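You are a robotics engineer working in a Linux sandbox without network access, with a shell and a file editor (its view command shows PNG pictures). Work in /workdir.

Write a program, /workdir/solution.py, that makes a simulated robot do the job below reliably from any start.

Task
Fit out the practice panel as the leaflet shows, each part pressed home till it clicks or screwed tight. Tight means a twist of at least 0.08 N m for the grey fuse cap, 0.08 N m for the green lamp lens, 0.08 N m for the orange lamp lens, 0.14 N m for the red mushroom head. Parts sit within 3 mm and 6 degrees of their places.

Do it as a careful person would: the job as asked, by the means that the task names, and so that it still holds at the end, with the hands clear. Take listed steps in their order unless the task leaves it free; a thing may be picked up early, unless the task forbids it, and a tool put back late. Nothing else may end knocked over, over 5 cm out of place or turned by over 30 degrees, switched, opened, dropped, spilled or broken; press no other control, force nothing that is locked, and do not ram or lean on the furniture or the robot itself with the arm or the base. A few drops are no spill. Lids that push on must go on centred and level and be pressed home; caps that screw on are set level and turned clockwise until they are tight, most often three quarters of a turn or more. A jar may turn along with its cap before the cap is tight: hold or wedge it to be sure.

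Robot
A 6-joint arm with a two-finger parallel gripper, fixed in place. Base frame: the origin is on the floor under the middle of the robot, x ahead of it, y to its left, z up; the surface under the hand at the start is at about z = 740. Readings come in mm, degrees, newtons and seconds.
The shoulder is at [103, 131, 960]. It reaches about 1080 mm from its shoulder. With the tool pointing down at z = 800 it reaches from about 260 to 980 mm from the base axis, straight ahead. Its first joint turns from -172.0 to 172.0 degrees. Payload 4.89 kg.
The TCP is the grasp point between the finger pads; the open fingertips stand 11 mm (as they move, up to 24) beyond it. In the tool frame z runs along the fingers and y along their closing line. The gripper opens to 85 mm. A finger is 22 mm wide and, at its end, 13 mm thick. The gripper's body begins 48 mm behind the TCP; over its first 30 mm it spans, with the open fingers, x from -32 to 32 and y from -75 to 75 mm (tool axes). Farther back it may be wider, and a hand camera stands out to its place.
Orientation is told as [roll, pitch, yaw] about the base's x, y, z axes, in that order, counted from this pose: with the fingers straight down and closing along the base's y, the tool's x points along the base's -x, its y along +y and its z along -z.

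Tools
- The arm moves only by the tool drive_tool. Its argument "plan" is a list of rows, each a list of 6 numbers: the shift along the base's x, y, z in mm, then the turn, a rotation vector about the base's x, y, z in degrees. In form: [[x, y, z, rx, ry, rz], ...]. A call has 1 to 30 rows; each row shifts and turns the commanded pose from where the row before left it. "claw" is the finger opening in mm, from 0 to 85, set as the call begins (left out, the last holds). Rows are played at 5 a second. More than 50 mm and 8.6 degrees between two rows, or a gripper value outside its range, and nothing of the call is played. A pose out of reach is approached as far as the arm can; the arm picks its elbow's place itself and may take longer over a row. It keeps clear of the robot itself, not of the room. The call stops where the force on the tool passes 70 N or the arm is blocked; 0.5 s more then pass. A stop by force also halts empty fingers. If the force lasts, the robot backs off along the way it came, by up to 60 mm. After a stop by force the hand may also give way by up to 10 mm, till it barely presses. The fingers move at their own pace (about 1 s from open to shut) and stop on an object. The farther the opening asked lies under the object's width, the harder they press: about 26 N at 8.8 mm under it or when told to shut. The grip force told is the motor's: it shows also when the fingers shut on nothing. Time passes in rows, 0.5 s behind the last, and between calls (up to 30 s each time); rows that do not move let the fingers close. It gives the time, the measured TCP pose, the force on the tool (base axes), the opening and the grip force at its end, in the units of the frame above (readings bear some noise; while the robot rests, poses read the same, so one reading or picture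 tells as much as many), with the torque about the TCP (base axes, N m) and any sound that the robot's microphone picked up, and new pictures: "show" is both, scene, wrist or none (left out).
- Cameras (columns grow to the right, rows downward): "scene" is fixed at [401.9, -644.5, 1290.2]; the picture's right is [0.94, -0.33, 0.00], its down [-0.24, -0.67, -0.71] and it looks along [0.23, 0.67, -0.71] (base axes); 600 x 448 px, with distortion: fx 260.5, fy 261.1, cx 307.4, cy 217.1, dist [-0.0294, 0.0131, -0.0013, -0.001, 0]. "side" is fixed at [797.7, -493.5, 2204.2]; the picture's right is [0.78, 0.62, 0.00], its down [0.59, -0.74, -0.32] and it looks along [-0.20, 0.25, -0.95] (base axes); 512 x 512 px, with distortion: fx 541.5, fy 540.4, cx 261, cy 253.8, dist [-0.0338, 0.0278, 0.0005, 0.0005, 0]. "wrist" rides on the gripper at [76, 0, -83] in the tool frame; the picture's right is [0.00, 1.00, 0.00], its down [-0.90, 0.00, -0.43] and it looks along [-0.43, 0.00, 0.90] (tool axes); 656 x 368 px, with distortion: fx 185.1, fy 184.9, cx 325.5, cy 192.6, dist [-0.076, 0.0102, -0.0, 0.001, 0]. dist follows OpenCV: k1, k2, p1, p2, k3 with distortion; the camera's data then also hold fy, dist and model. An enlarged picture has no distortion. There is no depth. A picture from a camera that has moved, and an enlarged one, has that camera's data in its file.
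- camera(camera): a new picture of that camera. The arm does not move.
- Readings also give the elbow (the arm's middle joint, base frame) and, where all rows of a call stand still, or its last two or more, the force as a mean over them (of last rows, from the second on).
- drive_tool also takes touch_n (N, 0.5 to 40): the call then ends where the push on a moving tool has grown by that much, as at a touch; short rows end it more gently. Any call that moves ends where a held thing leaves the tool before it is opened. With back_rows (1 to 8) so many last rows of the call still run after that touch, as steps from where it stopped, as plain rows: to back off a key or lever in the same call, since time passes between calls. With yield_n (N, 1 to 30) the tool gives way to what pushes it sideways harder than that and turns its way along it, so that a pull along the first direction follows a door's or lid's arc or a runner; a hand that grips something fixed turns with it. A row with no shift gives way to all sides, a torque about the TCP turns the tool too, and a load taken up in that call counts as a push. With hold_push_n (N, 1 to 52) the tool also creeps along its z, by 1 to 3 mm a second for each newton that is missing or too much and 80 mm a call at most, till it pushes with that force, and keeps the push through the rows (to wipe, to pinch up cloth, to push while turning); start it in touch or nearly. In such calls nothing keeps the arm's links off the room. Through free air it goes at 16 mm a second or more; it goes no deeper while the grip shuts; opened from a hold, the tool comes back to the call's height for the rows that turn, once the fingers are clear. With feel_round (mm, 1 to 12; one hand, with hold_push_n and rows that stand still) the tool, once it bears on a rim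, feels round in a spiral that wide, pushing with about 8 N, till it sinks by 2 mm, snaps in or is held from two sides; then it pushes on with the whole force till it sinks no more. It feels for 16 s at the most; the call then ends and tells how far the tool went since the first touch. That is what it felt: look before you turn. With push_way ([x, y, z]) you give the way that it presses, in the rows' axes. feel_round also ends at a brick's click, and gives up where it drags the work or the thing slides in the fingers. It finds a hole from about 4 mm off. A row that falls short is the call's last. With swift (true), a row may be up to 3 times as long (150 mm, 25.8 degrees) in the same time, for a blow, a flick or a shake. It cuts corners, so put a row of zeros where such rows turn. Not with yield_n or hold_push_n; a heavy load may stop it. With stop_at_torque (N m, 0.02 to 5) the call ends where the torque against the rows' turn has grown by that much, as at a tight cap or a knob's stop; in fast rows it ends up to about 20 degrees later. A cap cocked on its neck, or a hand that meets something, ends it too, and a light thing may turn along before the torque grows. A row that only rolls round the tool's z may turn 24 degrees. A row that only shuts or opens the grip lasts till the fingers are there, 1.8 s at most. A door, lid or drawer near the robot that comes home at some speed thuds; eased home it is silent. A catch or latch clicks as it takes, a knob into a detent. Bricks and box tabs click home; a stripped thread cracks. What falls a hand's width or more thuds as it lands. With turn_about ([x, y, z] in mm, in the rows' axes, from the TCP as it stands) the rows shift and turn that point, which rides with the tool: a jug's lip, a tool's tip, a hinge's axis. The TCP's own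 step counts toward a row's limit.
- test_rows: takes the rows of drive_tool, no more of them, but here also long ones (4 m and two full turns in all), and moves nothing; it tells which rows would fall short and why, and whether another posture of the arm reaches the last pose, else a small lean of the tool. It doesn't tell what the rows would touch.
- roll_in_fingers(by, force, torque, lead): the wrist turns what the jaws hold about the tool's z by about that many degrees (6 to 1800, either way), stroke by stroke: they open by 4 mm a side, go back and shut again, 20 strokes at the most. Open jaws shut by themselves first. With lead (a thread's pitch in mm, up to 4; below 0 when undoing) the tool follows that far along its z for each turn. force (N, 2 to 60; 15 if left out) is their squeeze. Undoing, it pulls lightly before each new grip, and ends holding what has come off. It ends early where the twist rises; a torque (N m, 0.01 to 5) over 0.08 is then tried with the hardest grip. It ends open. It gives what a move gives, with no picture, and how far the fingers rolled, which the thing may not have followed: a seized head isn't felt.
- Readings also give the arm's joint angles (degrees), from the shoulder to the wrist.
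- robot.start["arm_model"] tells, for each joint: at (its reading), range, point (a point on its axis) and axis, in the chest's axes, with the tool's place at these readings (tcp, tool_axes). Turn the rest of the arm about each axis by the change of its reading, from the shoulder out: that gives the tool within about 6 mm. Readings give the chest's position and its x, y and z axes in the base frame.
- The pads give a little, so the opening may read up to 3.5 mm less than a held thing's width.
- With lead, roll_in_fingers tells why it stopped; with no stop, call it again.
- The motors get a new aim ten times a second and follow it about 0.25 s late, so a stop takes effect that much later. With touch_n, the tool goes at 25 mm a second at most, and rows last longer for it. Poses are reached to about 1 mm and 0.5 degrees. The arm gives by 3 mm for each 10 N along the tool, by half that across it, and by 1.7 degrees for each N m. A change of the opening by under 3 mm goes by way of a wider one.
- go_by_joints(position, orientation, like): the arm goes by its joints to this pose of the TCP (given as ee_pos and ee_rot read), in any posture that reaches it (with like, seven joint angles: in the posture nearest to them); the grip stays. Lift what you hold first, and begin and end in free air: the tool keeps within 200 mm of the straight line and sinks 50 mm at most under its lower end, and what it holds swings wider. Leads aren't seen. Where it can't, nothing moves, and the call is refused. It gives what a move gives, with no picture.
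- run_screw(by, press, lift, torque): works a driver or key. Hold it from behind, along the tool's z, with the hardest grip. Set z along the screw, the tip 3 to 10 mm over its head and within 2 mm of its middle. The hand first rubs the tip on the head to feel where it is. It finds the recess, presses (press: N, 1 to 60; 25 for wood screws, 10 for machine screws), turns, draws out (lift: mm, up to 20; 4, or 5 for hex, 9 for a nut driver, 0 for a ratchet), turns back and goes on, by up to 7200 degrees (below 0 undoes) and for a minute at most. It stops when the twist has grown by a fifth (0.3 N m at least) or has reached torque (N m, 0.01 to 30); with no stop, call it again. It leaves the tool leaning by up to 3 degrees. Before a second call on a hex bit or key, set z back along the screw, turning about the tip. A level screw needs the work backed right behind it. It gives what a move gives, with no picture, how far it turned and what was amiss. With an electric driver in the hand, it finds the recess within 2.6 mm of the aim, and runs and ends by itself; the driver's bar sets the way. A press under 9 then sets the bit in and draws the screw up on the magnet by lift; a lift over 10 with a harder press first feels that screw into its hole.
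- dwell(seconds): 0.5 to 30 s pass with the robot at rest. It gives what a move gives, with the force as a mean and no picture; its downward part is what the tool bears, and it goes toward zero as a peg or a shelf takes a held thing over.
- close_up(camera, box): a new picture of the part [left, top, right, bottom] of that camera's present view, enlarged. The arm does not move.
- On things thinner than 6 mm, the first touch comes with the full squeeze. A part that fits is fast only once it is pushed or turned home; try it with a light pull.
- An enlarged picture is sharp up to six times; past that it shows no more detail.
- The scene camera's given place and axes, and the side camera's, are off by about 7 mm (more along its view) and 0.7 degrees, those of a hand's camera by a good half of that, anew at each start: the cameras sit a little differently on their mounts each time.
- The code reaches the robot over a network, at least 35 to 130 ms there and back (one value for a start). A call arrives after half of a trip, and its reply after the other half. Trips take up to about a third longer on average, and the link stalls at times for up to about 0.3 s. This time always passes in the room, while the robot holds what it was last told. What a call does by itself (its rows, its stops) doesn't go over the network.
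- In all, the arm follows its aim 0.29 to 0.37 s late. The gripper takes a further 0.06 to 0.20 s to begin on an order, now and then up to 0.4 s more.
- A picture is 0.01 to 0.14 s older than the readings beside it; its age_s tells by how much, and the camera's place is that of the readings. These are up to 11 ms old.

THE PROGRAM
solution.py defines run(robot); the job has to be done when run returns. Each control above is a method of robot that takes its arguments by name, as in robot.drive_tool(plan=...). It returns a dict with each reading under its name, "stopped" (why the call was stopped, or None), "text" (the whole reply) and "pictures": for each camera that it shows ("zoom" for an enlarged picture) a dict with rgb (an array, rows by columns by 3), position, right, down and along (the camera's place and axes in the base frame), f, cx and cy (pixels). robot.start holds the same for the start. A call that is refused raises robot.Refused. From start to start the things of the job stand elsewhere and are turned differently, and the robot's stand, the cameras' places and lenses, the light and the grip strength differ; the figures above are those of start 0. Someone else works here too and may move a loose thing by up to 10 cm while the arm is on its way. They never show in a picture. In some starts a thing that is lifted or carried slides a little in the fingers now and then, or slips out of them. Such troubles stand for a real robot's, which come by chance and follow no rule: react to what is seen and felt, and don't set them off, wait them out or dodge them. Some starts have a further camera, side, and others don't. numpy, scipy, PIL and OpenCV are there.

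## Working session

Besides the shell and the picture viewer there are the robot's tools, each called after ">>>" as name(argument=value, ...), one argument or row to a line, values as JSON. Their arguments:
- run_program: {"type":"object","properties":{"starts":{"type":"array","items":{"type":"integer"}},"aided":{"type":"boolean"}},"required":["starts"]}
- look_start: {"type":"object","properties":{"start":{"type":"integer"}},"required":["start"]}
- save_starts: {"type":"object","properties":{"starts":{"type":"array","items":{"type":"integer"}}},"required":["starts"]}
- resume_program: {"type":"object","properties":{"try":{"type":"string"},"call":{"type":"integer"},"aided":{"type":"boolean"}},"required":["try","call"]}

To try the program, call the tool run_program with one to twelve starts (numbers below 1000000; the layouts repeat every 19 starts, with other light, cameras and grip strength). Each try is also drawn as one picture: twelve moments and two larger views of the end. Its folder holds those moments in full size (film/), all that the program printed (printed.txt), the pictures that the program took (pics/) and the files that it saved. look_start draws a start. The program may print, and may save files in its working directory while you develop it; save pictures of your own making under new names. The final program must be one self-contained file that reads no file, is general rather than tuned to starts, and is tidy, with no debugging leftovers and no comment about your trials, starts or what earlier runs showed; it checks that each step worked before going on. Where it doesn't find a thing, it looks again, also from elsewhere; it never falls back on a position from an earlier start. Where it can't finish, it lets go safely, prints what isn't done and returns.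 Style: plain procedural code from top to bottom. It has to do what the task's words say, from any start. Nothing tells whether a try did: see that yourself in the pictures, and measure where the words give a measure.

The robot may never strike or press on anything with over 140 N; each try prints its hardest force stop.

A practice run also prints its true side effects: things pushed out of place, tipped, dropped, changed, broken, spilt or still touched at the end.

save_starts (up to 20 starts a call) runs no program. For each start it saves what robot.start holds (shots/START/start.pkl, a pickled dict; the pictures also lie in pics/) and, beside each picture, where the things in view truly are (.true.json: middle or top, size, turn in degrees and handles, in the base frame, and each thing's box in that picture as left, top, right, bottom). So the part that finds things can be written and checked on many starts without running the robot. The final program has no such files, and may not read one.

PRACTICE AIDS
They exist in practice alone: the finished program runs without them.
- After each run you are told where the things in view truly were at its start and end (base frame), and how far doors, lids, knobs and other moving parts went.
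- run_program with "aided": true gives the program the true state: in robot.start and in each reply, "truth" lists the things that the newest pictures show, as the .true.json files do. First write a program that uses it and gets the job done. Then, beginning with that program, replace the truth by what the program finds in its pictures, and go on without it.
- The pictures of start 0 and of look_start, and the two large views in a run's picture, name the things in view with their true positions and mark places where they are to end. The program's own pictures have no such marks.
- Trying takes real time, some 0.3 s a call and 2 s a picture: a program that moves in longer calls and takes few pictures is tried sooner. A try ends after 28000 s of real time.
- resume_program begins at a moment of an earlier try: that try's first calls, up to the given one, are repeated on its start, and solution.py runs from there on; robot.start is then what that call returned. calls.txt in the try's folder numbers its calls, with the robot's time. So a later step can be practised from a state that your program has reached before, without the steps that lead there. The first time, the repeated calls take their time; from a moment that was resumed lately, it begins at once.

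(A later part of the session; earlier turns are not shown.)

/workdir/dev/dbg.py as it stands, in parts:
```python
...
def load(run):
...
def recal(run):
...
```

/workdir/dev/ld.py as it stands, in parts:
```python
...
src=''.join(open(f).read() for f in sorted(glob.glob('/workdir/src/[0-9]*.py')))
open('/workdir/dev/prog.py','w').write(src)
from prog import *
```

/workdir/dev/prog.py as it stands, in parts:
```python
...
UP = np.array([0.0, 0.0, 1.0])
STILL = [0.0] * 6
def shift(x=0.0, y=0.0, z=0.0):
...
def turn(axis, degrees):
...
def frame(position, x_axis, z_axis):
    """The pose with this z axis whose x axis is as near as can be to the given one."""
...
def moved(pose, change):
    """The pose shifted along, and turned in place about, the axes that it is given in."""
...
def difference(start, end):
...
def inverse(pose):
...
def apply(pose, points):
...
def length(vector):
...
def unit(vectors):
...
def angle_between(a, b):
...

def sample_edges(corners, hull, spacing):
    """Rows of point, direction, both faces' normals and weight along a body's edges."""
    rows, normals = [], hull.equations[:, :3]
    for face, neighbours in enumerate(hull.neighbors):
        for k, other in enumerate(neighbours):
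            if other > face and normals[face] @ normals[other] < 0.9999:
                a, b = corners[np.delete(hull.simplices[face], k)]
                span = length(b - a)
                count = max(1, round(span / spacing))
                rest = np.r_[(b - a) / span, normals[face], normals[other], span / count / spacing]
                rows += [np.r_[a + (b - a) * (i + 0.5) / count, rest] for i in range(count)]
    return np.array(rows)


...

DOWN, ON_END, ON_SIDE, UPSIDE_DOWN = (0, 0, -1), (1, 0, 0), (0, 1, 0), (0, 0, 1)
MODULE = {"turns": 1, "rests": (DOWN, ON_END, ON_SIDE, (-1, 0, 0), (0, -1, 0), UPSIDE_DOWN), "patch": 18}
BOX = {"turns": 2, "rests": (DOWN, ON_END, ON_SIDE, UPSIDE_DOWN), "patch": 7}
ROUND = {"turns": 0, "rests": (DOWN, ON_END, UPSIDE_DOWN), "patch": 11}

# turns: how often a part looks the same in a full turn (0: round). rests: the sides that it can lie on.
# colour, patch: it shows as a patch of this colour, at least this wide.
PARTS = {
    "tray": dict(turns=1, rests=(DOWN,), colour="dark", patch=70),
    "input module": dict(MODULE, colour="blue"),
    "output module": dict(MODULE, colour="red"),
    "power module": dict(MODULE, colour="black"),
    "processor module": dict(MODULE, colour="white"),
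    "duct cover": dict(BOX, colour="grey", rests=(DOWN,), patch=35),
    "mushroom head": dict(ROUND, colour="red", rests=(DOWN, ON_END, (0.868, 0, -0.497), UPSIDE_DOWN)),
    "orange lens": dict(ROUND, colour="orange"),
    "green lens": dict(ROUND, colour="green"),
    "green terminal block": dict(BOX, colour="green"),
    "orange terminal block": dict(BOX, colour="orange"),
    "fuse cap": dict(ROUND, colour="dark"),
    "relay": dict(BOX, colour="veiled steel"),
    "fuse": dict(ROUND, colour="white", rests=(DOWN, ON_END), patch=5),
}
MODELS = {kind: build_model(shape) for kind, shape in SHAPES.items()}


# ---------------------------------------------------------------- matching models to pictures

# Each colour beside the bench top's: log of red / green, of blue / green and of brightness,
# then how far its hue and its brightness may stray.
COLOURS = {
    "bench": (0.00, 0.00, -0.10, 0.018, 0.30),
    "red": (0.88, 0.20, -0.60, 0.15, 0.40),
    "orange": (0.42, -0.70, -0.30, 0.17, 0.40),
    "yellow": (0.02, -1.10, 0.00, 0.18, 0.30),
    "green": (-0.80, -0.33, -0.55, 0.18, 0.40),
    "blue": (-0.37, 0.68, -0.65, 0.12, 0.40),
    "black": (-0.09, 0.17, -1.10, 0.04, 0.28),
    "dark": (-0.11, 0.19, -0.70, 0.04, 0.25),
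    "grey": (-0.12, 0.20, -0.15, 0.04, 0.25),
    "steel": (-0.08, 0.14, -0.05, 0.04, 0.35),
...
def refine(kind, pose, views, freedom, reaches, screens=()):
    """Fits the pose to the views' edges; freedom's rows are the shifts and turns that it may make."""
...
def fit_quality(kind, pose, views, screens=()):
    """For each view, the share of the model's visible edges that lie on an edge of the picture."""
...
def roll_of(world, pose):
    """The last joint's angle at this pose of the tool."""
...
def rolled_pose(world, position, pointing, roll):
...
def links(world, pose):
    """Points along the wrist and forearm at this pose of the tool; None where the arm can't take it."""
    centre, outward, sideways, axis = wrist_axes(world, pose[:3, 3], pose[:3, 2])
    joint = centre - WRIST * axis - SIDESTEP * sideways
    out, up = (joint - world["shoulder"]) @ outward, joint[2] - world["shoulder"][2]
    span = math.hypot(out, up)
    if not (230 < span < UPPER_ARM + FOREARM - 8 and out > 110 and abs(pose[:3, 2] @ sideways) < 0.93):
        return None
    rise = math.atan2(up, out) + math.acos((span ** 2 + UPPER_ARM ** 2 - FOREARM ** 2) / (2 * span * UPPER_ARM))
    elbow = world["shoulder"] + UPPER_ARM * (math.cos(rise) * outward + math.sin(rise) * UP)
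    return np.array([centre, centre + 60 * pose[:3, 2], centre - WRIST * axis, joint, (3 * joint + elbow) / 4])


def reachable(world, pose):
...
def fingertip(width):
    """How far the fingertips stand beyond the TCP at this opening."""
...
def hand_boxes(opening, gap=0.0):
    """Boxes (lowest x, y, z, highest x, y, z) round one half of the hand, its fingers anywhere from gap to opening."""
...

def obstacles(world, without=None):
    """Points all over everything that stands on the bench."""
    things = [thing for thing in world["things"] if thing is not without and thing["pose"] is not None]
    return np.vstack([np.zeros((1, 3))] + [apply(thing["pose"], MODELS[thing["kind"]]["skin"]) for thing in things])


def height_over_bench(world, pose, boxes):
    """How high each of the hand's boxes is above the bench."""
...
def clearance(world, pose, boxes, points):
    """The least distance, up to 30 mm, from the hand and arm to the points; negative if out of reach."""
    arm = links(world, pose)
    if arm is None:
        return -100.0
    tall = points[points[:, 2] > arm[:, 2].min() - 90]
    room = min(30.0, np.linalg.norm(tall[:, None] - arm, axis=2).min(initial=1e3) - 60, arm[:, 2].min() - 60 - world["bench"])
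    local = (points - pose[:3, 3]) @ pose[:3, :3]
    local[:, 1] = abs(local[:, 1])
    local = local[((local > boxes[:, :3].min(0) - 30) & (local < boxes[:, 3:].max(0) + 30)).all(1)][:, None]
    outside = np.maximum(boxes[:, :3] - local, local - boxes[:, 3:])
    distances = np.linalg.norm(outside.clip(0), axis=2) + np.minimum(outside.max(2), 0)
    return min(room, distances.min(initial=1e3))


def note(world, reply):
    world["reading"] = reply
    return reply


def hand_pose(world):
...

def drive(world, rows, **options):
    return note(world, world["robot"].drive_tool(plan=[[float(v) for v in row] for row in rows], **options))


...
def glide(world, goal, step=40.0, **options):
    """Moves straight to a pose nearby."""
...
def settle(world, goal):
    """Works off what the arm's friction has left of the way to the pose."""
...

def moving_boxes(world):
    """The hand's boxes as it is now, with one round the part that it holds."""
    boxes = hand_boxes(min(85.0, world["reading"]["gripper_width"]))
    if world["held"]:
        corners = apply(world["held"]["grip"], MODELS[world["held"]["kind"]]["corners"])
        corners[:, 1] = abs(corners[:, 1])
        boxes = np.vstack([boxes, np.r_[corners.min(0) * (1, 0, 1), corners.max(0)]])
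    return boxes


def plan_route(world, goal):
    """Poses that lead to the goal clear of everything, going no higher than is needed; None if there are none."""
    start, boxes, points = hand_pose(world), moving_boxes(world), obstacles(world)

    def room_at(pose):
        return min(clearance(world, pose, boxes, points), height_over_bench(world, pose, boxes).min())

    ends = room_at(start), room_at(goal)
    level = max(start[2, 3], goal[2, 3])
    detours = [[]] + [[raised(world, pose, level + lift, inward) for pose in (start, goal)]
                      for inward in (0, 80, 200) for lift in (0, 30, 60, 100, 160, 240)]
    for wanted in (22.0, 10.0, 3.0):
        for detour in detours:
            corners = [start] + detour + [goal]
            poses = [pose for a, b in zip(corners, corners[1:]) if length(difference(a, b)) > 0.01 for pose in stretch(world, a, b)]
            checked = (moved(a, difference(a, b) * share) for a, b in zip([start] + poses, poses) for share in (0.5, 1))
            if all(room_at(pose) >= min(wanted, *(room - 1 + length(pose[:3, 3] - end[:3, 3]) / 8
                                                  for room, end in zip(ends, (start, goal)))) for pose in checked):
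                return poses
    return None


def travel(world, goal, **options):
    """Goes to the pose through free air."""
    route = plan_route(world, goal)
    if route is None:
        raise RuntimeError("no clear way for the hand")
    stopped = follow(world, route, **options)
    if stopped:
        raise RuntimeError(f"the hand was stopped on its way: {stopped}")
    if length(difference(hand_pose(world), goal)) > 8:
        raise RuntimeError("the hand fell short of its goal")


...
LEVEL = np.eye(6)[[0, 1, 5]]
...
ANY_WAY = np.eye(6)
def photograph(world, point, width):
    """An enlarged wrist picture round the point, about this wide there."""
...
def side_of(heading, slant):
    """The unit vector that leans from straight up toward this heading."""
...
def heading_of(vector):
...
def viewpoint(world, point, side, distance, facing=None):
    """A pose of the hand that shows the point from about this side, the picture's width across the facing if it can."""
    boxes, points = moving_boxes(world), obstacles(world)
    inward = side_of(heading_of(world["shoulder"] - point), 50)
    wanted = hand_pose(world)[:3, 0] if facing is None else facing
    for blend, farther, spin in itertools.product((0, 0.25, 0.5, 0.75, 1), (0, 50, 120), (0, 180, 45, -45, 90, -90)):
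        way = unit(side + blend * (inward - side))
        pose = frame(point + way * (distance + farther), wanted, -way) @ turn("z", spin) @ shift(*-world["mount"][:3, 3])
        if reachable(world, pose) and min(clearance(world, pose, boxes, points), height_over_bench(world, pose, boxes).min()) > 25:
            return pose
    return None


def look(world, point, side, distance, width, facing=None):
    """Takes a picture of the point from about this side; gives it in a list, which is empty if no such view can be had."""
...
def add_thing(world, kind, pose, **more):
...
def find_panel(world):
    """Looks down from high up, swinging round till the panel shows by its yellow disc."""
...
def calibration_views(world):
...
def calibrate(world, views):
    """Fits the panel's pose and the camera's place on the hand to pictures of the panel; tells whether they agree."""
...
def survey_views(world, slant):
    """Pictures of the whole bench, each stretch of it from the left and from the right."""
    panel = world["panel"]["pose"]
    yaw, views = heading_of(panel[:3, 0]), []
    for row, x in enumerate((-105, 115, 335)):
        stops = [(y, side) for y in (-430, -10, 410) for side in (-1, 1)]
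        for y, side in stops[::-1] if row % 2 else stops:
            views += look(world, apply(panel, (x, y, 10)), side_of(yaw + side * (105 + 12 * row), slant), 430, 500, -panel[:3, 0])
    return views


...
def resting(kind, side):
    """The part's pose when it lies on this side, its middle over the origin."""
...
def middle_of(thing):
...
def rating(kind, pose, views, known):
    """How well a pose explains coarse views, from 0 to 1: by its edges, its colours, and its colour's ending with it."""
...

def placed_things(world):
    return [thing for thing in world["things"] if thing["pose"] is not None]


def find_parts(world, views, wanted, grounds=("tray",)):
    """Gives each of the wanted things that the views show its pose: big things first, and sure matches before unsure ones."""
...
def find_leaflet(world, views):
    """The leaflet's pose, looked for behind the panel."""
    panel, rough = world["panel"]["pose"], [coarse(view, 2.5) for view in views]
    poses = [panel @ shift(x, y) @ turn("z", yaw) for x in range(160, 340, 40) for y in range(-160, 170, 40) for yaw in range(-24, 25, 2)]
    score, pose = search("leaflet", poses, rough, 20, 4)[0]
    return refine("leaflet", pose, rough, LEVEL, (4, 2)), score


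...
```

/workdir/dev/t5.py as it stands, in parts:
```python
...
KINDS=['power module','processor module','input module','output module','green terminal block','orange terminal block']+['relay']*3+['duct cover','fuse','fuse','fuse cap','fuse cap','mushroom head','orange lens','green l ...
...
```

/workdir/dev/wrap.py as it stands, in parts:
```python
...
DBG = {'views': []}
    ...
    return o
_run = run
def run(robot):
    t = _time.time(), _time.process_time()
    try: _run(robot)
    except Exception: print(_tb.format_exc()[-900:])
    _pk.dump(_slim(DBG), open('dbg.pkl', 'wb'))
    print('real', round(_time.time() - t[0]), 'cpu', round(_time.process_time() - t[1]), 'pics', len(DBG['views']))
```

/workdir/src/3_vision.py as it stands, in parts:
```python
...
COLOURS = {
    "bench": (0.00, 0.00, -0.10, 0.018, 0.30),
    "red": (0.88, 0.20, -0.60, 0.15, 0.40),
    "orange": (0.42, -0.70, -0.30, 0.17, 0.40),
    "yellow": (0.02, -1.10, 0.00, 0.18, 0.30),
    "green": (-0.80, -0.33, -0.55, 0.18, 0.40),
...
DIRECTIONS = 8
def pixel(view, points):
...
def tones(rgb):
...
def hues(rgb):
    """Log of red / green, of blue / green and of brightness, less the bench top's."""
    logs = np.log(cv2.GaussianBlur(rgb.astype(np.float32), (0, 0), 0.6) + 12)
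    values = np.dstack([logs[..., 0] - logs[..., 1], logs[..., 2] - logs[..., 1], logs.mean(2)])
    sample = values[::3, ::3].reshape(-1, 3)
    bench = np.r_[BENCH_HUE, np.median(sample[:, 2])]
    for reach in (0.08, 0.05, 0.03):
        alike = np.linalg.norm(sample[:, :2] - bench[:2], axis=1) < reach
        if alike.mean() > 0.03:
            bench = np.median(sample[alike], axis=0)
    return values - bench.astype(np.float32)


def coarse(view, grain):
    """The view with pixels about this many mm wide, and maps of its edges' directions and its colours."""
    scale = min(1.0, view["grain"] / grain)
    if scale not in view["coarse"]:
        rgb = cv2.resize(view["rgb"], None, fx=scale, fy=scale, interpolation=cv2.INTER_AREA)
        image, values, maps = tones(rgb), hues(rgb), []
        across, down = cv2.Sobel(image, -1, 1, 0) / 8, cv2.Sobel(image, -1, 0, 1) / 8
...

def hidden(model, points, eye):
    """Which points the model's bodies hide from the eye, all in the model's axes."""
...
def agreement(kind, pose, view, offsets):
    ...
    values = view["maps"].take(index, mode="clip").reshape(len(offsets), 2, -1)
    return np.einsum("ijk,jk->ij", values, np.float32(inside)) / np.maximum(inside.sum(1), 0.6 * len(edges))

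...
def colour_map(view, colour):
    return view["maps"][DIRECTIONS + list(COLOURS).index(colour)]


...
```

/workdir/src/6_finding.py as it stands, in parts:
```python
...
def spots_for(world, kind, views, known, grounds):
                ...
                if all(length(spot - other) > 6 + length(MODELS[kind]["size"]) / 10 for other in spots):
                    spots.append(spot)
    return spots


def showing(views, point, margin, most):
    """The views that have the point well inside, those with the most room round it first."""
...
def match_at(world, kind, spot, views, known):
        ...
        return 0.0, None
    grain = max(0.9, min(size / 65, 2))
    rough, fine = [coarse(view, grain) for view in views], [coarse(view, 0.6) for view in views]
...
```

```bash
cd /workdir; python3 - <<'E'
s=open('src/3_vision.py').read()
a=s.index('def coarse('); b=s.index('def hidden(')
s=s[:a]+'''def feature_maps(rgb):
    """How strong an edge each pixel has in each direction, then how likely it is of each colour, from 0 to 255."""
    channels, maps = cv2.split(tones(rgb)), []
    slopes = [(cv2.Sobel(channel, -1, 1, 0) / 8, cv2.Sobel(channel, -1, 0, 1) / 8) for channel in channels]
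    across = [np.sqrt(sum((du * math.sin(angle) - dv * math.cos(angle)) ** 2 for du, dv in slopes))
              for angle in np.arange(DIRECTIONS) * math.pi / DIRECTIONS]
    for i in range(DIRECTIONS):
        edge = np.maximum(across[i] - across[i - DIRECTIONS // 2], 0)
        maps.append(cv2.GaussianBlur(edge / (edge + 5), (0, 0), 0.7))
    red, blue, light = cv2.split(hues(rgb))
    likeness = [np.exp(-(((red - r) ** 2 + (blue - b) ** 2) / hue ** 2 + ((light - lit) / shade) ** 2).clip(0, 80) / 4)
                for r, b, lit, hue, shade in COLOURS.values()]
    maps += [like / (like + likeness[0] + 0.1) for like in likeness]
    return np.uint8(255 * np.array(maps))


def coarse(view, grain):
    """The view with pixels about this many mm wide, and with its feature maps."""
    scale = min(1.0, view["grain"] / grain)
    if scale not in view["coarse"]:
        rgb = cv2.resize(view["rgb"], None, fx=scale, fy=scale, interpolation=cv2.INTER_AREA)
        view["coarse"][scale] = dict(view, rgb=rgb, f=view["f"] * scale, centre=(view["centre"] + 0.5) * scale - 0.5,
                                     grain=view["grain"] / scale, tones=tones(rgb), maps=feature_maps(rgb), coarse={})
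    return view["coarse"][scale]


'''+s[b:]
s=s.replace('np.einsum("ijk,jk->ij", values, np.float32(inside)) / np.maximum','np.einsum("ijk,jk->ij", values, np.float32(inside / 255)) / np.maximum')
s=s.replace('list(COLOURS).index(colour)]\n','list(COLOURS).index(colour)] / np.float32(255)\n')
s=s.replace('logs.mean(2)]','(logs[..., 0] + logs[..., 1] + logs[..., 2]) / 3]')
open('src/3_vision.py','w').write(s)
s=open('src/6_finding.py').read()
s=s.replace('grain = max(0.9, min(size / 65, 2))','grain = 0.9 if size < 70 else 1.5')
s=s.replace('''    return spots


def showing''','''

    def shows_colour(view, spot):
        u, v = pixel(view, spot + rise * UP).round().astype(int)
        reach = 4 + least // 3
        return (colour_map(view, colour)[max(v - reach, 0):v + reach, max(u - reach, 0):u + reach] > 0.5).mean() > 0.15

    return [spot for spot in spots if np.mean([shows_colour(view, spot) for view in showing(views, spot + rise * UP, 4, 4)] or 0) >= 0.5]


def showing''').replace('spots.append(spot)\n\n\n    def','spots.append(spot)\n\n    def')
open('src/6_finding.py','w').write(s)
E
python3 dev/t5.py 011_start0 011_start3| cut -c1-100
```

```text
leaflet [240.74  -5.65   0.     0.     0.    -6.38] 0.6973600102323535 2.202833652496338
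tray [0.66] 8.388093709945679
87.77543520927429
  power module 11 ['0.65 e0.2 y-0 up1']  []
  processor mo 14 ['0.75 e0.9 y0 up1']  [(0.35, 761, 407), (0.32, 763, 329)]
  input module 3 ['0.76 e0.9 y0 up1']  []
  output modul 5 ['0.72 e1.3 y1 up1']  []
  green termin 1 ['0.79 e0.3 y0 up1']  []
  orange termi 1 ['0.75 e0.9 y-0 up1']  []
  relay 19 ['0.77 e0.9 y-0 up1', '0.75 e0.5 y-1 up1', '0.69 e1.0 y0 up1']  []
  duct cover 7 ['0.83 e-1.0 y0 up1']  [(0.44, 461, 720), (0.35, 492, 728)]
  fuse 14 ['0.73 e0.8 y0 up1', '0.72 e0.6 y0 up1']  [(0.15, 863, 232), (0.13, 455, 648)]
  fuse cap 6 ['0.81 e0.7 y0 up1', '0.79 e0.4 y0 up1']  []
  mushroom hea 2 ['0.88 e0.5 y0 up1']  []
  orange lens 3 ['0.73 e0.9 y0 up1']  [(0.46, 696, -84)]
  green lens 2 ['0.83 e0.3 y0 up1']  [(0.51, 361, -143)]
leaflet [254.31 -57.54   0.     0.     0.     1.99] 0.6799311232372959 2.0072295665740967
tray [0.0, 0.54, 0.66] 9.571614265441895
58.88862347602844
  power module 12 ['0.65 e0.8 y0 up1']  [(0.19, 397, 1212)]
  processor mo 9 ['0.77 e1.0 y1 up1']  [(0.49, 382, 1230), (0.3, 314, 790)]
  input module 3 ['0.72 e0.6 y-1 up1']  [(0.31, 314, 692)]
  output modul 6 ['0.74 e1.2 y-0 up1']  [(0.3, 526, 229), (0.29, 521, 234)]
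  green termin 1 ['0.76 e0.7 y0 up1']  []
  orange termi 2 ['0.77 e0.0 y99 up0']  []
  relay 20 ['0.73 e1.2 y1 up1', '0.68 e1.4 y-1 up1', '0.65 e0.3 y-1 up1']  []
  duct cover 6 ['0.87 e-1.0 y0 up1']  [(0.48, 370, 1294), (0.4, -25, 932)]
  fuse 8 ['0.76 e0.4 y0 up1', '0.68 e0.9 y0 up1']  []
  fuse cap 4 ['0.77 e0.6 y0 up1', '0.69 e0.7 y0 up1']  []
  mushroom hea 1 ['0.83 e0.4 y0 up1']  []
  orange lens 4 ['0.74 e0.4 y0 up1']  [(0.5, 836, 393), (0.49, 836, 393)]
  green lens 2 ['0.79 e0.6 y0 up1']  [(0.52, 610, 208)]
```

```bash
cd /workdir; python3 - <<'E'
s=open('src/2_models.py').read()
a=s.index('DOWN, ON_END'); b=s.index('def sample_edges') if False else s.index('MODELS = {kind')
s=s[:a]+'''DOWN, ON_END, ON_SIDE, UPSIDE_DOWN = (0, 0, -1), (1, 0, 0), (0, 1, 0), (0, 0, 1)

# colour, patch: a part shows as a patch of this colour, at least this wide.
# turns: how often it looks the same in a full turn (0: it is round). rests: the sides that it can lie on.
# widths: what the fingers close on, by the grip's turn about the part's axis, the best first.
# tips: the fingertips' heights on the standing part, the best first. waist: the height at which a slanted grip takes it.
# depth: how far over its seat it starts to go in. push: the force that puts it there.
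# lead, torque, travel: its thread's pitch, the twist to tighten it with, and how far down the thread takes it.
MODULE = dict(patch=18, turns=1, rests=(DOWN, ON_END, ON_SIDE, (-1, 0, 0), (0, -1, 0), UPSIDE_DOWN),
              widths={90: 56, 0: 30}, tips=(30, 38), waist=32, depth=14, push=25)
BOX = dict(patch=7, turns=2, rests=(DOWN, ON_END, ON_SIDE, UPSIDE_DOWN))
TERMINAL = dict(BOX, tips=(12,), waist=16, depth=8, push=14)
ROUND = dict(patch=11, turns=0, rests=(DOWN, ON_END, UPSIDE_DOWN), push=5)
LENS = dict(ROUND, widths={0: 30}, tips=(6,), waist=9, depth=16, lead=1.5, torque=0.12, travel=2.9)
PARTS = {
    "tray": dict(colour="dark", patch=70, turns=1, rests=(DOWN,)),
    "input module": dict(MODULE, colour="blue"),
    "output module": dict(MODULE, colour="red"),
    "power module": dict(MODULE, colour="black"),
    "processor module": dict(MODULE, colour="white"),
    "duct cover": dict(BOX, colour="grey", patch=35, rests=(DOWN,), widths={90: 31}, tips=(1.5,), waist=5, depth=9, push=10),
    "mushroom head": dict(ROUND, colour="red", rests=(DOWN, ON_END, (0.868, 0, -0.497), UPSIDE_DOWN), widths={0: 39.8},
                          tips=(11,), waist=18, depth=11, lead=1.5, torque=0.2, travel=4.5),
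    "orange lens": dict(LENS, colour="orange"),
    "green lens": dict(LENS, colour="green"),
    "green terminal block": dict(TERMINAL, colour="green", widths={90: 30, 0: 17}),
    "orange terminal block": dict(TERMINAL, colour="orange", widths={90: 19.6, 0: 17}),
    "fuse cap": dict(ROUND, colour="dark", widths={0: 25.8}, tips=(12,), waist=15, depth=24, lead=2, torque=0.12, travel=3.8),
    "relay": dict(BOX, colour="veiled steel", widths={90: 28, 0: 21}, tips=(17, 24), waist=25, depth=7, push=25),
    "fuse": dict(ROUND, colour="white", patch=5, rests=(DOWN, ON_END), widths={0: 9.8}, tips=(25,), waist=22, depth=22),
}

# The leaflet's steps in order: the part, its seat on the panel, and the step that it builds on.
STEPS = [
    ("power module", (15, 165, 30), None),
    ("processor module", (15, 115, 30), None),
    ("input module", (15, 65, 30), None),
    ("output module", (15, 15, 30), None),
    ("green terminal block", (7, 65, 86), 2),
    ("orange terminal block", (7, 15, 86), 3),
    ("relay", (20, -50, 45), None),
    ("relay", (20, -100, 45), None),
    ("relay", (20, -150, 45), None),
    ("duct cover", (85, -85, 50.5), None),
    ("fuse", (-65, 160, 30), None),
    ("fuse", (-65, 95, 30), None),
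    ("fuse cap", (-65, 160, 45), 10),
    ("fuse cap", (-65, 95, 45), 11),
    ("mushroom head", (-65, -145, 50), None),
    ("orange lens", (-65, -55, 38.5), None),
    ("green lens", (-65, 15, 38.5), None),
]
'''+s[b:]
s=s.replace('"fuse cap": dict(ROUND, colour="dark", widths={0: 25.8}, tips=(12,), waist=15, depth=24','"fuse cap": dict(ROUND, colour="dark", widths={0: 25.8}, tips=(12,), waist=15, depth=23')
open('src/2_models.py','w').write(s)

s=open('src/4_arm.py').read()
s=s.replace('FOREARM - 8 and','FOREARM - 5 and')
s=s.replace('''def note(world, reply):
    world["reading"] = reply
    return reply
''','''def free_air(world, pose, boxes, points):
    return min(clearance(world, pose, boxes, points), height_over_bench(world, pose, boxes).min())


def note(world, reply):
    """Keeps the robot's latest reading, and notices if the held part is gone."""
    world["reading"], held = reply, world["held"]
    if held and reply["gripper_width"] < held["width"] - 6:
        world["held"] = None
        held["thing"].update(pose=None, last_seen=hand_pose(world)[:3, 3])
        raise RuntimeError("it slipped out of the fingers")
    return reply
''')
s=s.replace('''    def room_at(pose):
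        return min(clearance(world, pose, boxes, points), height_over_bench(world, pose, boxes).min())

    ends = room_at(start), room_at(goal)''','''    ends = [free_air(world, pose, boxes, points) for pose in (start, goal)]''')
s=s.replace('''            if all(room_at(pose) >= min(wanted, *(room - 1 + length(pose[:3, 3] - end[:3, 3]) / 8
                                                  for room, end in zip(ends, (start, goal)))) for pose in checked):
                return poses''','''            if all(free_air(world, pose, boxes, points) >= min(wanted, ends[0] - 1 + length((pose - start)[:3, 3]) / 8,
                                                               ends[1] - 1 + length((pose - goal)[:3, 3]) / 8) for pose in checked):
                return poses''')
a=s.index('def moving_boxes'); b=s.index('def plan_route')
s=s[:a]+'''def laden_boxes(kind, grip, width):
    """The hand's boxes with one more round the part that it holds."""
    corners = apply(grip, MODELS[kind]["corners"])
    corners[:, 1] = abs(corners[:, 1])
    return np.vstack([hand_boxes(width), np.r_[corners.min(0) * (1, 0, 1), corners.max(0)]])


def moving_boxes(world):
    held = world["held"]
    return laden_boxes(held["thing"]["kind"], held["grip"], held["width"]) if held else hand_boxes(world["opening"])


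def stand_off(world, pose, way, boxes, points):
    """The pose drawn back this way till the hand is in free air, as far as the arm reaches; None if it can't draw back."""
    result = None
    for distance in range(45, 160, 15):
        drawn = shift(*way * distance) @ pose
        if not reachable(world, drawn):
            break
        result = drawn
        if free_air(world, drawn, boxes, points) >= 22:
            break
    return result


'''+s[b:]
s=s.replace('''def drive(world, rows, **options):
''','''def drive(world, rows, **options):
    world["opening"] = options.get("claw", world["opening"])
''')
s=s.replace('''def travel(world, goal, **options):
    """Goes to the pose through free air."""
    route = plan_route(world, goal)
''','''def travel(world, goal, **options):
    """Goes to the pose through free air."""
    world["opening"] = max(world["opening"], options.get("claw", 0))
    route = plan_route(world, goal)
''')
s=s.replace('''def obstacles(world, without=None):
    """Points all over everything that stands on the bench."""
    things = [thing for thing in world["things"] if thing is not without and thing["pose"] is not None]
''','''def placed_things(world, without=None):
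    return [thing for thing in world["things"] if thing is not without and thing["pose"] is not None]


def obstacles(world, without=None):
    """Points all over everything that stands on the bench."""
    things = placed_things(world, without)
''')
s=s.replace('''    local = (points - pose[:3, 3]) @ pose[:3, :3]
''','''    local = (points[((points - pose[:3, 3]) ** 2).sum(1) < 230 ** 2] - pose[:3, 3]) @ pose[:3, :3]
''')
open('src/4_arm.py','w').write(s)
s=open('src/5_looking.py').read()
s=s.replace('min(clearance(world, pose, boxes, points), height_over_bench(world, pose, boxes).min()) > 25','free_air(world, pose, boxes, points) > 25')
s=s.replace('''for row, x in enumerate((-105, 115, 335)):''','''for row, x in enumerate((-100, 115, 330)):''').replace('slant), 430, 500,','slant), 430, 560,')
open('src/5_looking.py','w').write(s)
s=open('src/6_finding.py').read()
s=s.replace('''def placed_things(world):
    return [thing for thing in world["things"] if thing["pose"] is not None]


''','')
s=s.replace('''    return refine("leaflet", pose, rough, LEVEL, (4, 2)), score
''','''    return refine("leaflet", pose, rough, LEVEL, (4, 2)) if score > 0.45 else None


def look_round(world, point, distance, width, turned=0):
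    """Pictures of the point from three sides."""
    toward = heading_of(world["shoulder"] - point) + turned
    return [view for aside in (-100, 0, 100) for view in look(world, point, side_of(toward + aside, 30), distance, width)]


def search_for(world, thing):
    """Looks for a part round where it was last seen, then all over the bench, each time from other sides."""
    thing["pose"], grounds = None, ("tray", "panel")
    for round_number in range(2):
        if thing["last_seen"] is not None:
            point = np.r_[thing["last_seen"][:2], world["bench"] + 20]
            find_parts(world, look_round(world, point, 340, 480, 50 * round_number), [thing], grounds)
        if thing["pose"] is None:
            missing = [other for other in world["things"] if other["pose"] is None]
            find_parts(world, survey_views(world, 14 + 24 * round_number), missing, grounds)
        if thing["pose"] is not None:
            return
    raise LookupError("it is nowhere to be seen")


def measure(world, thing, views):
    """Fits the part's pose to close views; tells how well the worst of them agrees."""
    kind, pose, others = thing["kind"], thing["pose"], placed_things(world, thing)
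    freedom = LEVEL if len(views) == 1 else ANY_WAY
    for grain, reaches in ((0.9, (3,)), (0.45, (3,)), (0.22, (3, 2))):
        scaled = [coarse(view, grain) for view in views]
        pose = refine(kind, pose, scaled, freedom, reaches, others)
    thing["pose"] = pose
    return min(rating(kind, pose, [coarse(view, 0.45)], others) for view in views)
''')
open('src/6_finding.py','w').write(s)
E
cat > src/7_gripping.py <<'E'
# ---------------------------------------------------------------- gripping
# A grasp holds the tool's pose in the part's axes ("tool"), the width that the fingers close on, and their opening before.

def spins(kind):
    """The turns about a part's axis at which the fingers can close on it, as (turn, width, rank)."""
    part = PARTS[kind]
    return [(spin + more, width, rank) for rank, (spin, width) in enumerate(part["widths"].items())
            for more in range(0, 360, 180 if part["turns"] else 15)]


def seats(kind, seat):
    """The poses that are all the same seat for this part."""
    return [seat @ turn("z", yaw) for yaw in range(0, 360, 360 // (PARTS[kind]["turns"] or 24))]


def over_ground(world, tool, boxes):
    """Whether the fingers just clear the bench and the rest of the hand does so well."""
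    heights = height_over_bench(world, tool, boxes)
    return heights[0] > 0.7 and heights[1:].min() > 5


def room_to_grip(world, tool, width, points):
    """The best opening to come in with at this pose of the tool, and a mark from 0 to 8 for the room that it leaves."""
    best = (None, 0.0)
    if reachable(world, tool) and reachable(world, shift(*unit(UP - tool[:3, 2]) * 45) @ tool):
        for play in (6.0, 3.5):
            boxes = hand_boxes(width + 2 * play, width)
            room = min(clearance(world, tool, boxes, points), play + 2)
            if room > max(best[1], 1.5) and over_ground(world, tool, boxes):
                best = (width + 2 * play, room)
    return best


def best_seat(world, kind, seat, tool, width, points):
    """Of the seat's like poses, the one that leaves the hand most room, as (room, pose)."""
    boxes = hand_boxes(width + 8, width)
    options = [(min(clearance(world, pose @ tool, boxes, points), 6) - abs(roll_of(world, pose @ tool)) / 1000, pose)
               for pose in seats(kind, seat) if reachable(world, pose @ tool)]
    return max(options, key=lambda option: option[0], default=(-100, None))


def upright(pose):
    return angle_between(pose[:3, 2], UP) < 20


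def plan_direct(world, thing, seat):
    """The best grasp along the part's axis with which it can also be fitted; None if there is none."""
    kind, points, options = thing["kind"], obstacles(world, thing), []
    for (spin, width, rank), (place, tips) in itertools.product(spins(kind), enumerate(PARTS[kind]["tips"])):
        tool = turn("z", spin) @ shift(z=tips + fingertip(width)) @ turn("y", 180)
        opening, room = room_to_grip(world, thing["pose"] @ tool, width, points)
        if opening and upright(thing["pose"]):
            cost = 3 * rank + 2 * place - room + abs(roll_of(world, thing["pose"] @ tool)) / 200
            options.append((cost, {"tool": tool, "width": width, "opening": opening}))
    for _, grasp in sorted(options, key=lambda option: option[0]):
        if best_seat(world, kind, seat, grasp["tool"], grasp["width"], points)[0] > 1.5:
            return grasp
    return None


def free_spots(world, thing):
    """Places in easy reach where nothing stands, the roomy and near ones first."""
    points = obstacles(world, thing)[::3, :2]
    spots = []
    for x, y in itertools.product(range(-200, 1000, 25), range(-800, 1000, 25)):
        spot = np.array([x, y, world["bench"]])
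        if 380 < length((spot - world["shoulder"])[:2]) < 830 and (world["area"] @ (x, y, 1)).max() < -10:
            room = np.linalg.norm(points - spot[:2], axis=1).min()
            if room > 35:
                spots.append((length(spot - world["panel"]["pose"][:3, 3]) / 25 - min(room, 100), spot))
    return [spot for _, spot in sorted(spots, key=lambda entry: entry[0])]


def plan_set_down(world, thing, rest, tool, width):
    """A pose on a free spot where the part, so gripped, can be put down on this rest; None if there is none."""
    points, boxes = obstacles(world, thing), laden_boxes(thing["kind"], inverse(tool), width + 12)
    spots = free_spots(world, thing)
    for wanted, spot in itertools.product((20, 6), spots[:60:3]):
        options = []
        for yaw in range(0, 360, 20):
            pose = shift(*spot) @ turn("z", yaw) @ rest
            hand = pose @ tool
            ends = apply(pose, MODELS[thing["kind"]]["corners"])
            if reachable(world, hand) and (np.c_[ends[:, :2], np.ones(len(ends))] @ world["area"].T).max() < 20:
                outward = hand[:3, 2] @ unit(spot - world["shoulder"] * (1, 1, 0) - spot * UP)
                options.append((abs(roll_of(world, hand)) / 180 - outward, yaw, pose))
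        for _, _, pose in sorted(options, key=lambda option: option[:2]):
            if clearance(world, pose @ tool, boxes, points) > wanted:
                return pose
    return None


def slanted_tools(world, kind, spin, width, lean, poses):
    """The tool's poses on a part, leaning about the closing line, that clear the ground at each of the poses; the deepest bite first."""
    bites = itertools.product((12, 9, 6, 4, 2.5), (0, 3, -3, 6, -6, 8.5, -8.5))
    boxes, tools = hand_boxes(width + 12, width), []
    for bite, aside in sorted(bites, key=lambda b: -min(b[0], 11 - abs(b[1]))):
        tool = turn("z", spin) @ shift(z=PARTS[kind]["waist"]) @ turn("y", 180 + lean) @ shift(aside, 0, bite - fingertip(width))
        if all(over_ground(world, pose @ tool, boxes) for pose in poses):
            tools.append((min(bite, 11 - abs(aside)), tool))
    return tools


def plan_shift(world, thing):
    """A grasp with which a part can be stood on a free spot, or at least laid on its side there; None if there is none."""
    kind, pose, points = thing["kind"], thing["pose"], obstacles(world, thing)
    for side in (DOWN, ON_END) if pose[2, 2] < -0.3 else (DOWN,):
        options = []
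        for (spin, width, rank), lean in itertools.product(spins(kind), range(-180, 180, 10)):
            rest = resting(kind, side) @ turn("z", -spin) if side != DOWN else resting(kind, side)
            if side != DOWN:
                rest = shift(z=-apply(rest, MODELS[kind]["corners"])[:, 2].min()) @ rest
            pointing = turn("z", spin) @ turn("y", 180 + lean)
            slants = [angle_between((p @ pointing)[:3, 2], -UP) for p in (pose, rest)]
            if max(slants) < 68:
                for hold, tool in slanted_tools(world, kind, spin, width, lean, [pose, shift(z=world["bench"]) @ rest])[::2]:
                    opening, room = room_to_grip(world, pose @ tool, width, points)
                    if opening:
                        options.append((max(slants) / 8 + rank - room - hold, rest, {"tool": tool, "width": width, "opening": opening}))
                        break
        for _, rest, grasp in sorted(options, key=lambda option: option[0])[:6]:
            if plan_set_down(world, thing, rest, grasp["tool"], grasp["width"]) is not None:
                return dict(grasp, rest=rest)
    return None


def squared(thing):
    """A round part's pose spun so that its y is level, and any part's tilt dropped if it is within the error of measuring."""
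    pose = thing["pose"]
    if not PARTS[thing["kind"]]["turns"]:
        pose = frame(pose[:3, 3], np.array([1.0, 0, 0]) if abs(pose[2, 2]) > 0.99 else -UP, pose[:3, 2])
    if angle_between(pose[:3, 2], UP) < 3:
        pose = shift(*middle_of(thing)) @ frame((0, 0, 0), pose[:3, 0], UP) @ shift(*-MODELS[thing["kind"]]["middle"])
    return pose


def close_look(world, thing):
    return photograph(world, middle_of(thing), max(130, 1.9 * length(MODELS[thing["kind"]]["size"])))


def pick_up(world, thing, grasp):
    """Comes over the part, measures it once more, grips it and lifts it."""
    kind, width = thing["kind"], grasp["width"]
    tool = thing["pose"] @ grasp["tool"]
    hover = stand_off(world, tool, -tool[:3, 2], hand_boxes(grasp["opening"]), obstacles(world))
    if hover is None:
        raise RuntimeError("the hand can't get over it")
    travel(world, hover, claw=grasp["opening"])
    before = thing["pose"]
    quality = measure(world, thing, [close_look(world, thing)])
    LOG('hover', quality, difference(before, thing["pose"]))
    if quality < 0.5:
        thing.update(last_seen=before[:3, 3], pose=None)
        raise RuntimeError("it is no longer where it was")
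    if not PARTS[kind]["turns"] and abs(before[2, 2]) > 0.99:
        thing["pose"] = frame(thing["pose"][:3, 3], before[:3, 0], thing["pose"][:3, 2])
    tool = thing["pose"] @ grasp["tool"]
    glide(world, tool @ shift(z=-length((hover - tool)[:3, 3])))
    if glide(world, tool, touch_n=6):
        thing.update(last_seen=before[:3, 3], pose=None)
        raise RuntimeError("the fingers met something on their way down")
    settle(world, tool)
    reading = drive(world, [STILL] * 2, claw=0)
    LOG('gripped', reading["gripper_width"], reading["finger_force"], reading["force"], difference(tool, hand_pose(world)))
    if not -4 < reading["gripper_width"] - width < 2.5:
        drive(world, [STILL] * 2, claw=grasp["opening"])
        thing.update(last_seen=before[:3, 3], pose=None)
        raise RuntimeError("the fingers didn't close on it as they should")
    grip = centred(kind, inverse(hand_pose(world)) @ thing["pose"], inverse(grasp["tool"]))
    world["held"] = {"thing": thing, "grip": grip, "width": reading["gripper_width"], "planned": inverse(grasp["tool"])}
    thing["pose"] = None
    lifted = stand_off(world, hand_pose(world), unit(UP - tool[:3, 2]), moving_boxes(world), obstacles(world))
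    glide(world, shift(z=40) @ hand_pose(world) if lifted is None else lifted, step=25)
    check_grip(world, 'lifted')


def centred(kind, grip, planned):
    """Where a part sits in the hand once the closing fingers have squared and centred it."""
    change = difference(planned, grip)
    result = moved(planned, np.array([0, 0, 0, 0, change[4], 0]))
    middle = MODELS[kind]["middle"]
    return shift(*(apply(grip, middle) - apply(result, middle)) * (1, 0, 1)) @ result


def check_grip(world, tag):
    """Measures where the held part sits in the fingers."""
    held, hand = world["held"], hand_pose(world)
    kind, pose = held["thing"]["kind"], hand @ held["grip"]
    view = photograph(world, apply(pose, MODELS[kind]["middle"]), max(110, min(1.9 * length(MODELS[kind]["size"]), 260)))
    view["held"] = kind, pose
    freedom = np.array([np.r_[hand[:3, 0], 0, 0, 0], np.r_[hand[:3, 2], 0, 0, 0], np.r_[0, 0, 0, hand[:3, 1]]])
    for grain, reaches in ((0.9, (3,)), (0.45, (3,)), (0.22, (3, 2))):
        pose = refine(kind, pose, [coarse(view, grain)], freedom, reaches)
    LOG(tag, view['n'], fit_quality(kind, pose, [coarse(view, 0.3)])[0], difference(held["grip"], inverse(hand) @ pose)[[0, 2, 4]], world["reading"]["gripper_width"])


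def release(world, pose, opening):
    """Lets the held part go where it is, at this pose, and draws the hand back."""
    held = world["held"]
    world["held"], held["thing"]["pose"] = None, pose
    drive(world, [STILL] * 2, claw=opening)
    withdraw(world)


def withdraw(world):
    hand = hand_pose(world)
    clear = stand_off(world, hand, -hand[:3, 2], hand_boxes(world["opening"]), obstacles(world))
    glide(world, hand @ shift(z=-45) if clear is None else clear)


def set_down(world, rest):
    """Puts the held part down on a free spot, on this rest."""
    held = world["held"]
    pose = plan_set_down(world, held["thing"], rest, inverse(held["grip"]), held["width"])
    if pose is None:
        raise RuntimeError("there is no room to put it down")
    travel(world, stand_off(world, pose @ inverse(held["grip"]), UP, moving_boxes(world), obstacles(world)))
    check_grip(world, 'over spot')
    tool = pose @ inverse(held["grip"])
    glide(world, shift(z=12) @ tool)
    glide(world, shift(z=-3) @ tool, step=1.5, touch_n=2)
    LOG('down', world['reading']['force'], difference(tool, hand_pose(world)))
    release(world, pose, held["width"] + 12)


E
cat > src/8_fitting.py <<'E'
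# ---------------------------------------------------------------- fitting

def clicked(reply):
    return any(word in str(reply.get("heard")) for word in ("snap", "click"))


def height_over_seat(world, seat):
    return (hand_pose(world) @ world["held"]["grip"])[2, 3] - seat[2, 3]


def push_in(world, seat):
    """Brings the held part to its seat's mouth and pushes it in, feeling round if it catches; tells whether it clicked."""
    held = world["held"]
    part = PARTS[held["thing"]["kind"]]
    for feel in ({"yield_n": 2}, {"feel_round": 2.5}, {"feel_round": 4}):
        mouth = shift(z=part["depth"] + 2.5) @ seat @ inverse(held["grip"])
        if glide(world, mouth, touch_n=8):
            LOG('touch above mouth', world['reading']['stopped'])
        settle(world, mouth)
        reply = drive(world, [STILL] * (8 + part["depth"] // 2), hold_push_n=part["push"], **feel)
        left = height_over_seat(world, seat) - part.get("travel", 0)
        LOG('push', feel, left, difference(mouth, hand_pose(world))[[0, 1, 3, 4, 5]], reply.get("heard"), reply["force"], reply["stopped"])
        if clicked(reply) or left < 2.2:
            return clicked(reply)
    raise RuntimeError("it won't go into its seat")


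def press_home(world, thing):
    """Presses on the part's top with the shut fingers; tells whether it clicked or is as low as its seat."""
    top = thing["pose"] @ shift(z=MODELS[thing["kind"]]["size"][2] + fingertip(10))
    tool = frame(top[:3, 3], hand_pose(world)[:3, 0], -UP)
    drive(world, [STILL] * 2, claw=0)
    glide(world, shift(z=5) @ tool, touch_n=8)
    reply = drive(world, [STILL] * 14, hold_push_n=28)
    left = hand_pose(world)[2, 3] - tool[2, 3]
    LOG('press', left, reply.get("heard"), reply["force"], reply["stopped"])
    withdraw(world)
    return clicked(reply) or left < 0.6


def stroke_range(world, tool, width, points):
    """The first and last roll of the longest turn, half a round at most, that the open hand can make at this pose."""
    boxes, best, first = hand_boxes(width + 9, width), (0, 0), None
    for roll in range(-150, 151, 10):
        if clearance(world, rolled_pose(world, tool[:3, 3], -UP, roll), boxes, points) < 2.5:
            first = None
        else:
            first = roll if first is None else max(first, roll - 150)
            best = max(best, (first, roll), key=lambda r: (r[1] - r[0], -abs(r[0] + r[1])))
    return best


def screw_tight(world, thing, seat, rolls, width):
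    """Turns the cap that sits on its thread, stroke by stroke, till it is tight."""
    part, turned = PARTS[thing["kind"]], 0.0
    full = 360 * part["travel"] / part["lead"]
    while turned < 2 * full:
        span = rolls[1] - roll_of(world, hand_pose(world))
        reply = note(world, world["robot"].roll_in_fingers(by=round(span), force=15, torque=part["torque"], lead=part["lead"]))
        world["opening"] = reply["gripper_width"]
        turned += reply["fingers rolled"]
        LOG('roll', span, reply["fingers rolled"], reply.get('strokes'), roll_of(world, hand_pose(world)), hand_pose(world)[:3, 3] - seat[:3, 3], reply["gripper_width"], reply.get("heard"), reply["stopped"])
        if reply["stopped"]:
            return "torque asked for" in reply["stopped"]
        back = roll_of(world, hand_pose(world)) - rolls[0]
        count = math.ceil(back / 20)
        drive(world, [np.r_[0, 0, 0, -hand_pose(world)[:3, 2] * back / count]] * count + [STILL])
    return False


def sits_right(world, thing, seat):
    """Whether a picture shows the part in its seat."""
    view, kind, others = close_look(world, thing), thing["kind"], placed_things(world, thing)
    pose = seat
    for grain, reaches in ((0.6, (3,)), (0.25, (3, 2))):
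        pose = refine(kind, pose, [coarse(view, grain)], np.eye(6)[[2]], reaches, others)
    quality = fit_quality(kind, pose, [coarse(view, 0.4)], others)[0]
    LOG('seated', view['n'], quality, pose[2, 3] - seat[2, 3])
    return quality > 0.4 and abs(pose[2, 3] - seat[2, 3]) < 2


def fit_held_part(world, seat):
    """Carries the held part to its seat and presses or screws it home; tells whether it is."""
    held = world["held"]
    thing, width, points = held["thing"], held["width"], obstacles(world)
    part = PARTS[thing["kind"]]
    seat = best_seat(world, thing["kind"], seat, inverse(held["planned"]), width, points)[1]
    if "lead" in part:
        rolls = stroke_range(world, seat @ inverse(held["planned"]), width, points)
        seat = frame(seat[:3, 3], (rolled_pose(world, seat[:3, 3], -UP, rolls[0]) @ held["planned"])[:3, 0], UP)
    travel(world, stand_off(world, shift(z=part["depth"] - 15) @ seat @ inverse(held["grip"]), UP, moving_boxes(world), points))
    check_grip(world, 'over seat')
    home = push_in(world, seat)
    if "lead" in part:
        world["held"], thing["pose"] = None, seat
        home = screw_tight(world, thing, seat, rolls, width)
        withdraw(world)
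    else:
        release(world, seat, width + 8)
        home = home or thing["kind"] == "fuse" or press_home(world, thing)
    return sits_right(world, thing, seat) and home


E
cat > src/9_run.py <<'E'
# ---------------------------------------------------------------- the job

def get_to_know_the_bench(world):
    """Finds the panel and the leaflet, calibrates the camera, and finds the tray and the parts."""
    world["panel"] = add_thing(world, "panel", find_panel(world))
    panel = world["panel"]["pose"]
    leaflet = add_thing(world, "leaflet", panel @ shift(200))
    views = look(world, apply(panel, (270, 0, 80)), side_of(heading_of(panel[:3, 0]) + 180, 25), 430, 900, -panel[:3, 0])
    DBG['over'] = views
    m0 = world['mount']
    q = calibrate(world, calibration_views(world))
    LOG('cal', q, difference(np.eye(4), world['panel']['pose']), difference(np.eye(4), inverse(m0) @ world['mount']))
    for view in views:
        view["pose"] = view["hand"] @ world["mount"]
    leaflet["pose"] = find_leaflet(world, views)
    LOG('leaflet', difference(np.eye(4), inverse(panel) @ leaflet['pose']))
    wanted = [add_thing(world, kind, None, last_seen=None, fitted=False) for kind in ["tray"] + [step[0] for step in STEPS]]
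    DBG['survey'] = survey_views(world, 28)
    matches = find_parts(world, DBG['survey'], wanted)
    LOG('found', [(t['kind'][:9], next((round(m['score'], 2) for m in matches if m['pose'] is t['pose']), None)) for t in wanted])
    DBG['first'] = [dict(t) for t in world['things']]
    world["area"] = ConvexHull(obstacles(world)[1:, :2]).equations


def do_step(world, kind, seat):
    """Fetches a part of this kind and fits it; tells whether that is done."""
    loose = [thing for thing in world["things"] if thing["kind"] == kind and not thing["fitted"]]
    thing = min(loose, key=lambda t: math.inf if t["pose"] is None else length(t["pose"][:3, 3] - seat[:3, 3]))
    for _ in range(8):
        try:
            if thing["pose"] is None:
                search_for(world, thing)
                LOG('refound', difference(np.eye(4), thing['pose']))
            thing["pose"] = squared(thing)
            grasp = plan_direct(world, thing, seat) or plan_shift(world, thing)
            if grasp is None:
                raise LookupError("the hand can't get hold of it")
            LOG('grasp', kind, difference(np.eye(4), thing['pose'])[:3], 'rest' in grasp, grasp['width'], grasp['opening'], angle_between((thing['pose'] @ grasp['tool'])[:3, 2], -UP))
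            pick_up(world, thing, grasp)
            if "rest" in grasp:
                set_down(world, grasp["rest"])
            else:
                thing["fitted"] = True
                return fit_held_part(world, seat)
        except RuntimeError as trouble:
            print(f"{kind}: {trouble}")
            thing["fitted"] = False
            if world["held"]:
                glide(world, shift(z=50) @ hand_pose(world))
                set_down(world, resting(kind, DOWN))
            else:
                withdraw(world)
        except LookupError as trouble:
            print(f"{kind}: {trouble}")
            return False
    return False


def run(robot):
    start, lens = robot.start, robot.start["pictures"]["wrist"]
    world = {"robot": robot, "reading": start, "lens": lens, "things": [], "held": None, "opening": 85.0, "bench": 740.0,
             "shoulder": np.add(start["chest position"], start["arm_model"]["point"][0])}
    world["mount"] = inverse(hand_pose(world)) @ frame(lens["position"], lens["right"], lens["along"])
    DBG['world'] = world
    get_to_know_the_bench(world)
    done = []
    for kind, place, needs in STEPS:
        done.append((needs is None or done[needs]) and do_step(world, kind, world["panel"]["pose"] @ shift(*place)))
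    left = [step[0] for step, ok in zip(STEPS, done) if not ok]
    print("Not done: " + ", ".join(left) if left else "All parts are fitted.")
E
python3 - <<'E'
s=open('/workdir/dev/wrap.py').read()
s=s.replace("_run = run\n","""def _fmt(a):
    if isinstance(a, (float, np.floating)): return f'{a:.2f}'
    if isinstance(a, (np.ndarray, list, tuple)): return '[' + ' '.join(_fmt(v) for v in a) + ']'
    return str(a)
_log = []
def LOG(*a):
    w = DBG.get('world'); _log.append(f"{w['reading']['t']:.0f}s c{_calls[0]} p{len(DBG['views'])} " + ' '.join(_fmt(v) for v in a))
    open('log.txt', 'a').write(_log[-1] + '\\n')
_print = print
def print(*a): LOG('PRINT', *a); _print(*a)
_calls = [0]
class _Count:
    def __init__(s, r): s._r = r; s.start = r.start; s.Refused = r.Refused
    def __getattr__(s, n):
        def f(**k):
            _calls[0] += 1; r = getattr(s._r, n)(**k)
            if r.get('stopped') or r.get('heard'): LOG('  !', n, str(r.get('stopped'))[:110], r.get('heard'), r.get('ee_pos'), r.get('force'), r.get('gripper_width'))
            return r
        return f
_run = run
""").replace("try: _run(robot)","try: _run(_Count(robot))").replace("print(_tb.format_exc()[-900:])","LOG(_tb.format_exc()); _print(_tb.format_exc()[-400:])").replace("print('real'","_print('real'")
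open('/workdir/dev/wrap.py','w').write(s)
s=open('/workdir/dev/ld.py').read()
s=s.replace("open('/workdir/dev/prog.py','w').write(src)","open('/workdir/dev/prog.py','w').write(src+'\\nDBG={}\\ndef LOG(*a): pass\\n')")
open('/workdir/dev/ld.py','w').write(s)
E
cat > dev/t7.py <<'E'
from t5 import *
import os
for r in sys.argv[1:]:
    D=recal(r); w=D['world']; w['things']=w['things'][:1]; f=f'runs/{r}/things.pkl'; w['opening']=85
    if not os.path.exists(f):
        add_thing(w,'leaflet',find_leaflet(w,D['over'])); find_parts(w,D['survey'],[add_thing(w,k,None,fitted=False) for k in ['tray']+KINDS]); pickle.dump(w['things'],open(f,'wb'))
    w['things']=pickle.load(open(f,'rb')); w["area"] = ConvexHull(obstacles(w)[1:, :2]).equations
    for kind,place,_ in STEPS:
        t0=time.time(); seat=w['panel']['pose']@shift(*place); th=next(t for t in w['things'] if t['kind']==kind and not t['fitted'])
        th['pose']=squared(th); g=plan_direct(w,th,seat); msg=''
        if not g:
            g=plan_shift(w,th)
            if g:
                P=plan_set_down(w,th,g['rest'],g['tool'],g['width']); msg=f"shift slant {angle_between((th['pose']@g['tool'])[:3,2],-UP):.0f}/{angle_between((P@g['tool'])[:3,2],-UP):.0f} to {P[:3,3]}"
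                th['pose']=P; g=plan_direct(w,th,seat)
        th['pose']=None
        if g:
            room,s=best_seat(w,kind,seat,g['tool'],g['width'],obstacles(w))
            print(kind,g['width'],g['opening'],round(room,1),stroke_range(w,s@g['tool'],g['width'],obstacles(w)) if 'lead' in PARTS[kind] else '',msg,round(time.time()-t0,1))
        else: print(kind,'NONE',msg)
        th['pose']=seat; th['fitted']=True
E
sh dev/mk.sh; python3 dev/t7.py 011_start3
```

```text
1504 solution.py
power module 56 68.0 5.9   0.0
processor module 56 68.0 5.9   0.0
input module 56 68.0 5.9   0.0
output module 56 68.0 5.9   0.0
green terminal block 30 42.0 3.9   0.0
orange terminal block NONE 
relay 28 40.0 5.9   0.0
relay 28 40.0 5.9   0.1
relay 28 40.0 5.9   0.1
duct cover NONE shift slant 0/0 to [225.   675.   740.37]
fuse 9.8 21.8 3.3   0.3
fuse 9.8 21.8 3.3   0.3
fuse cap 25.8 37.8 6.0 (-80, 70) shift slant 10/10 to [200.   625.   740.42] 3.1
fuse cap 25.8 37.8 6.0 (-80, 70)  0.4
mushroom head 39.8 51.8 6.0 (-80, 70)  0.3
orange lens 30 42.0 4.2 (-80, 70)  0.4
green lens 30 42.0 4.2 (-60, 10)  0.5
```

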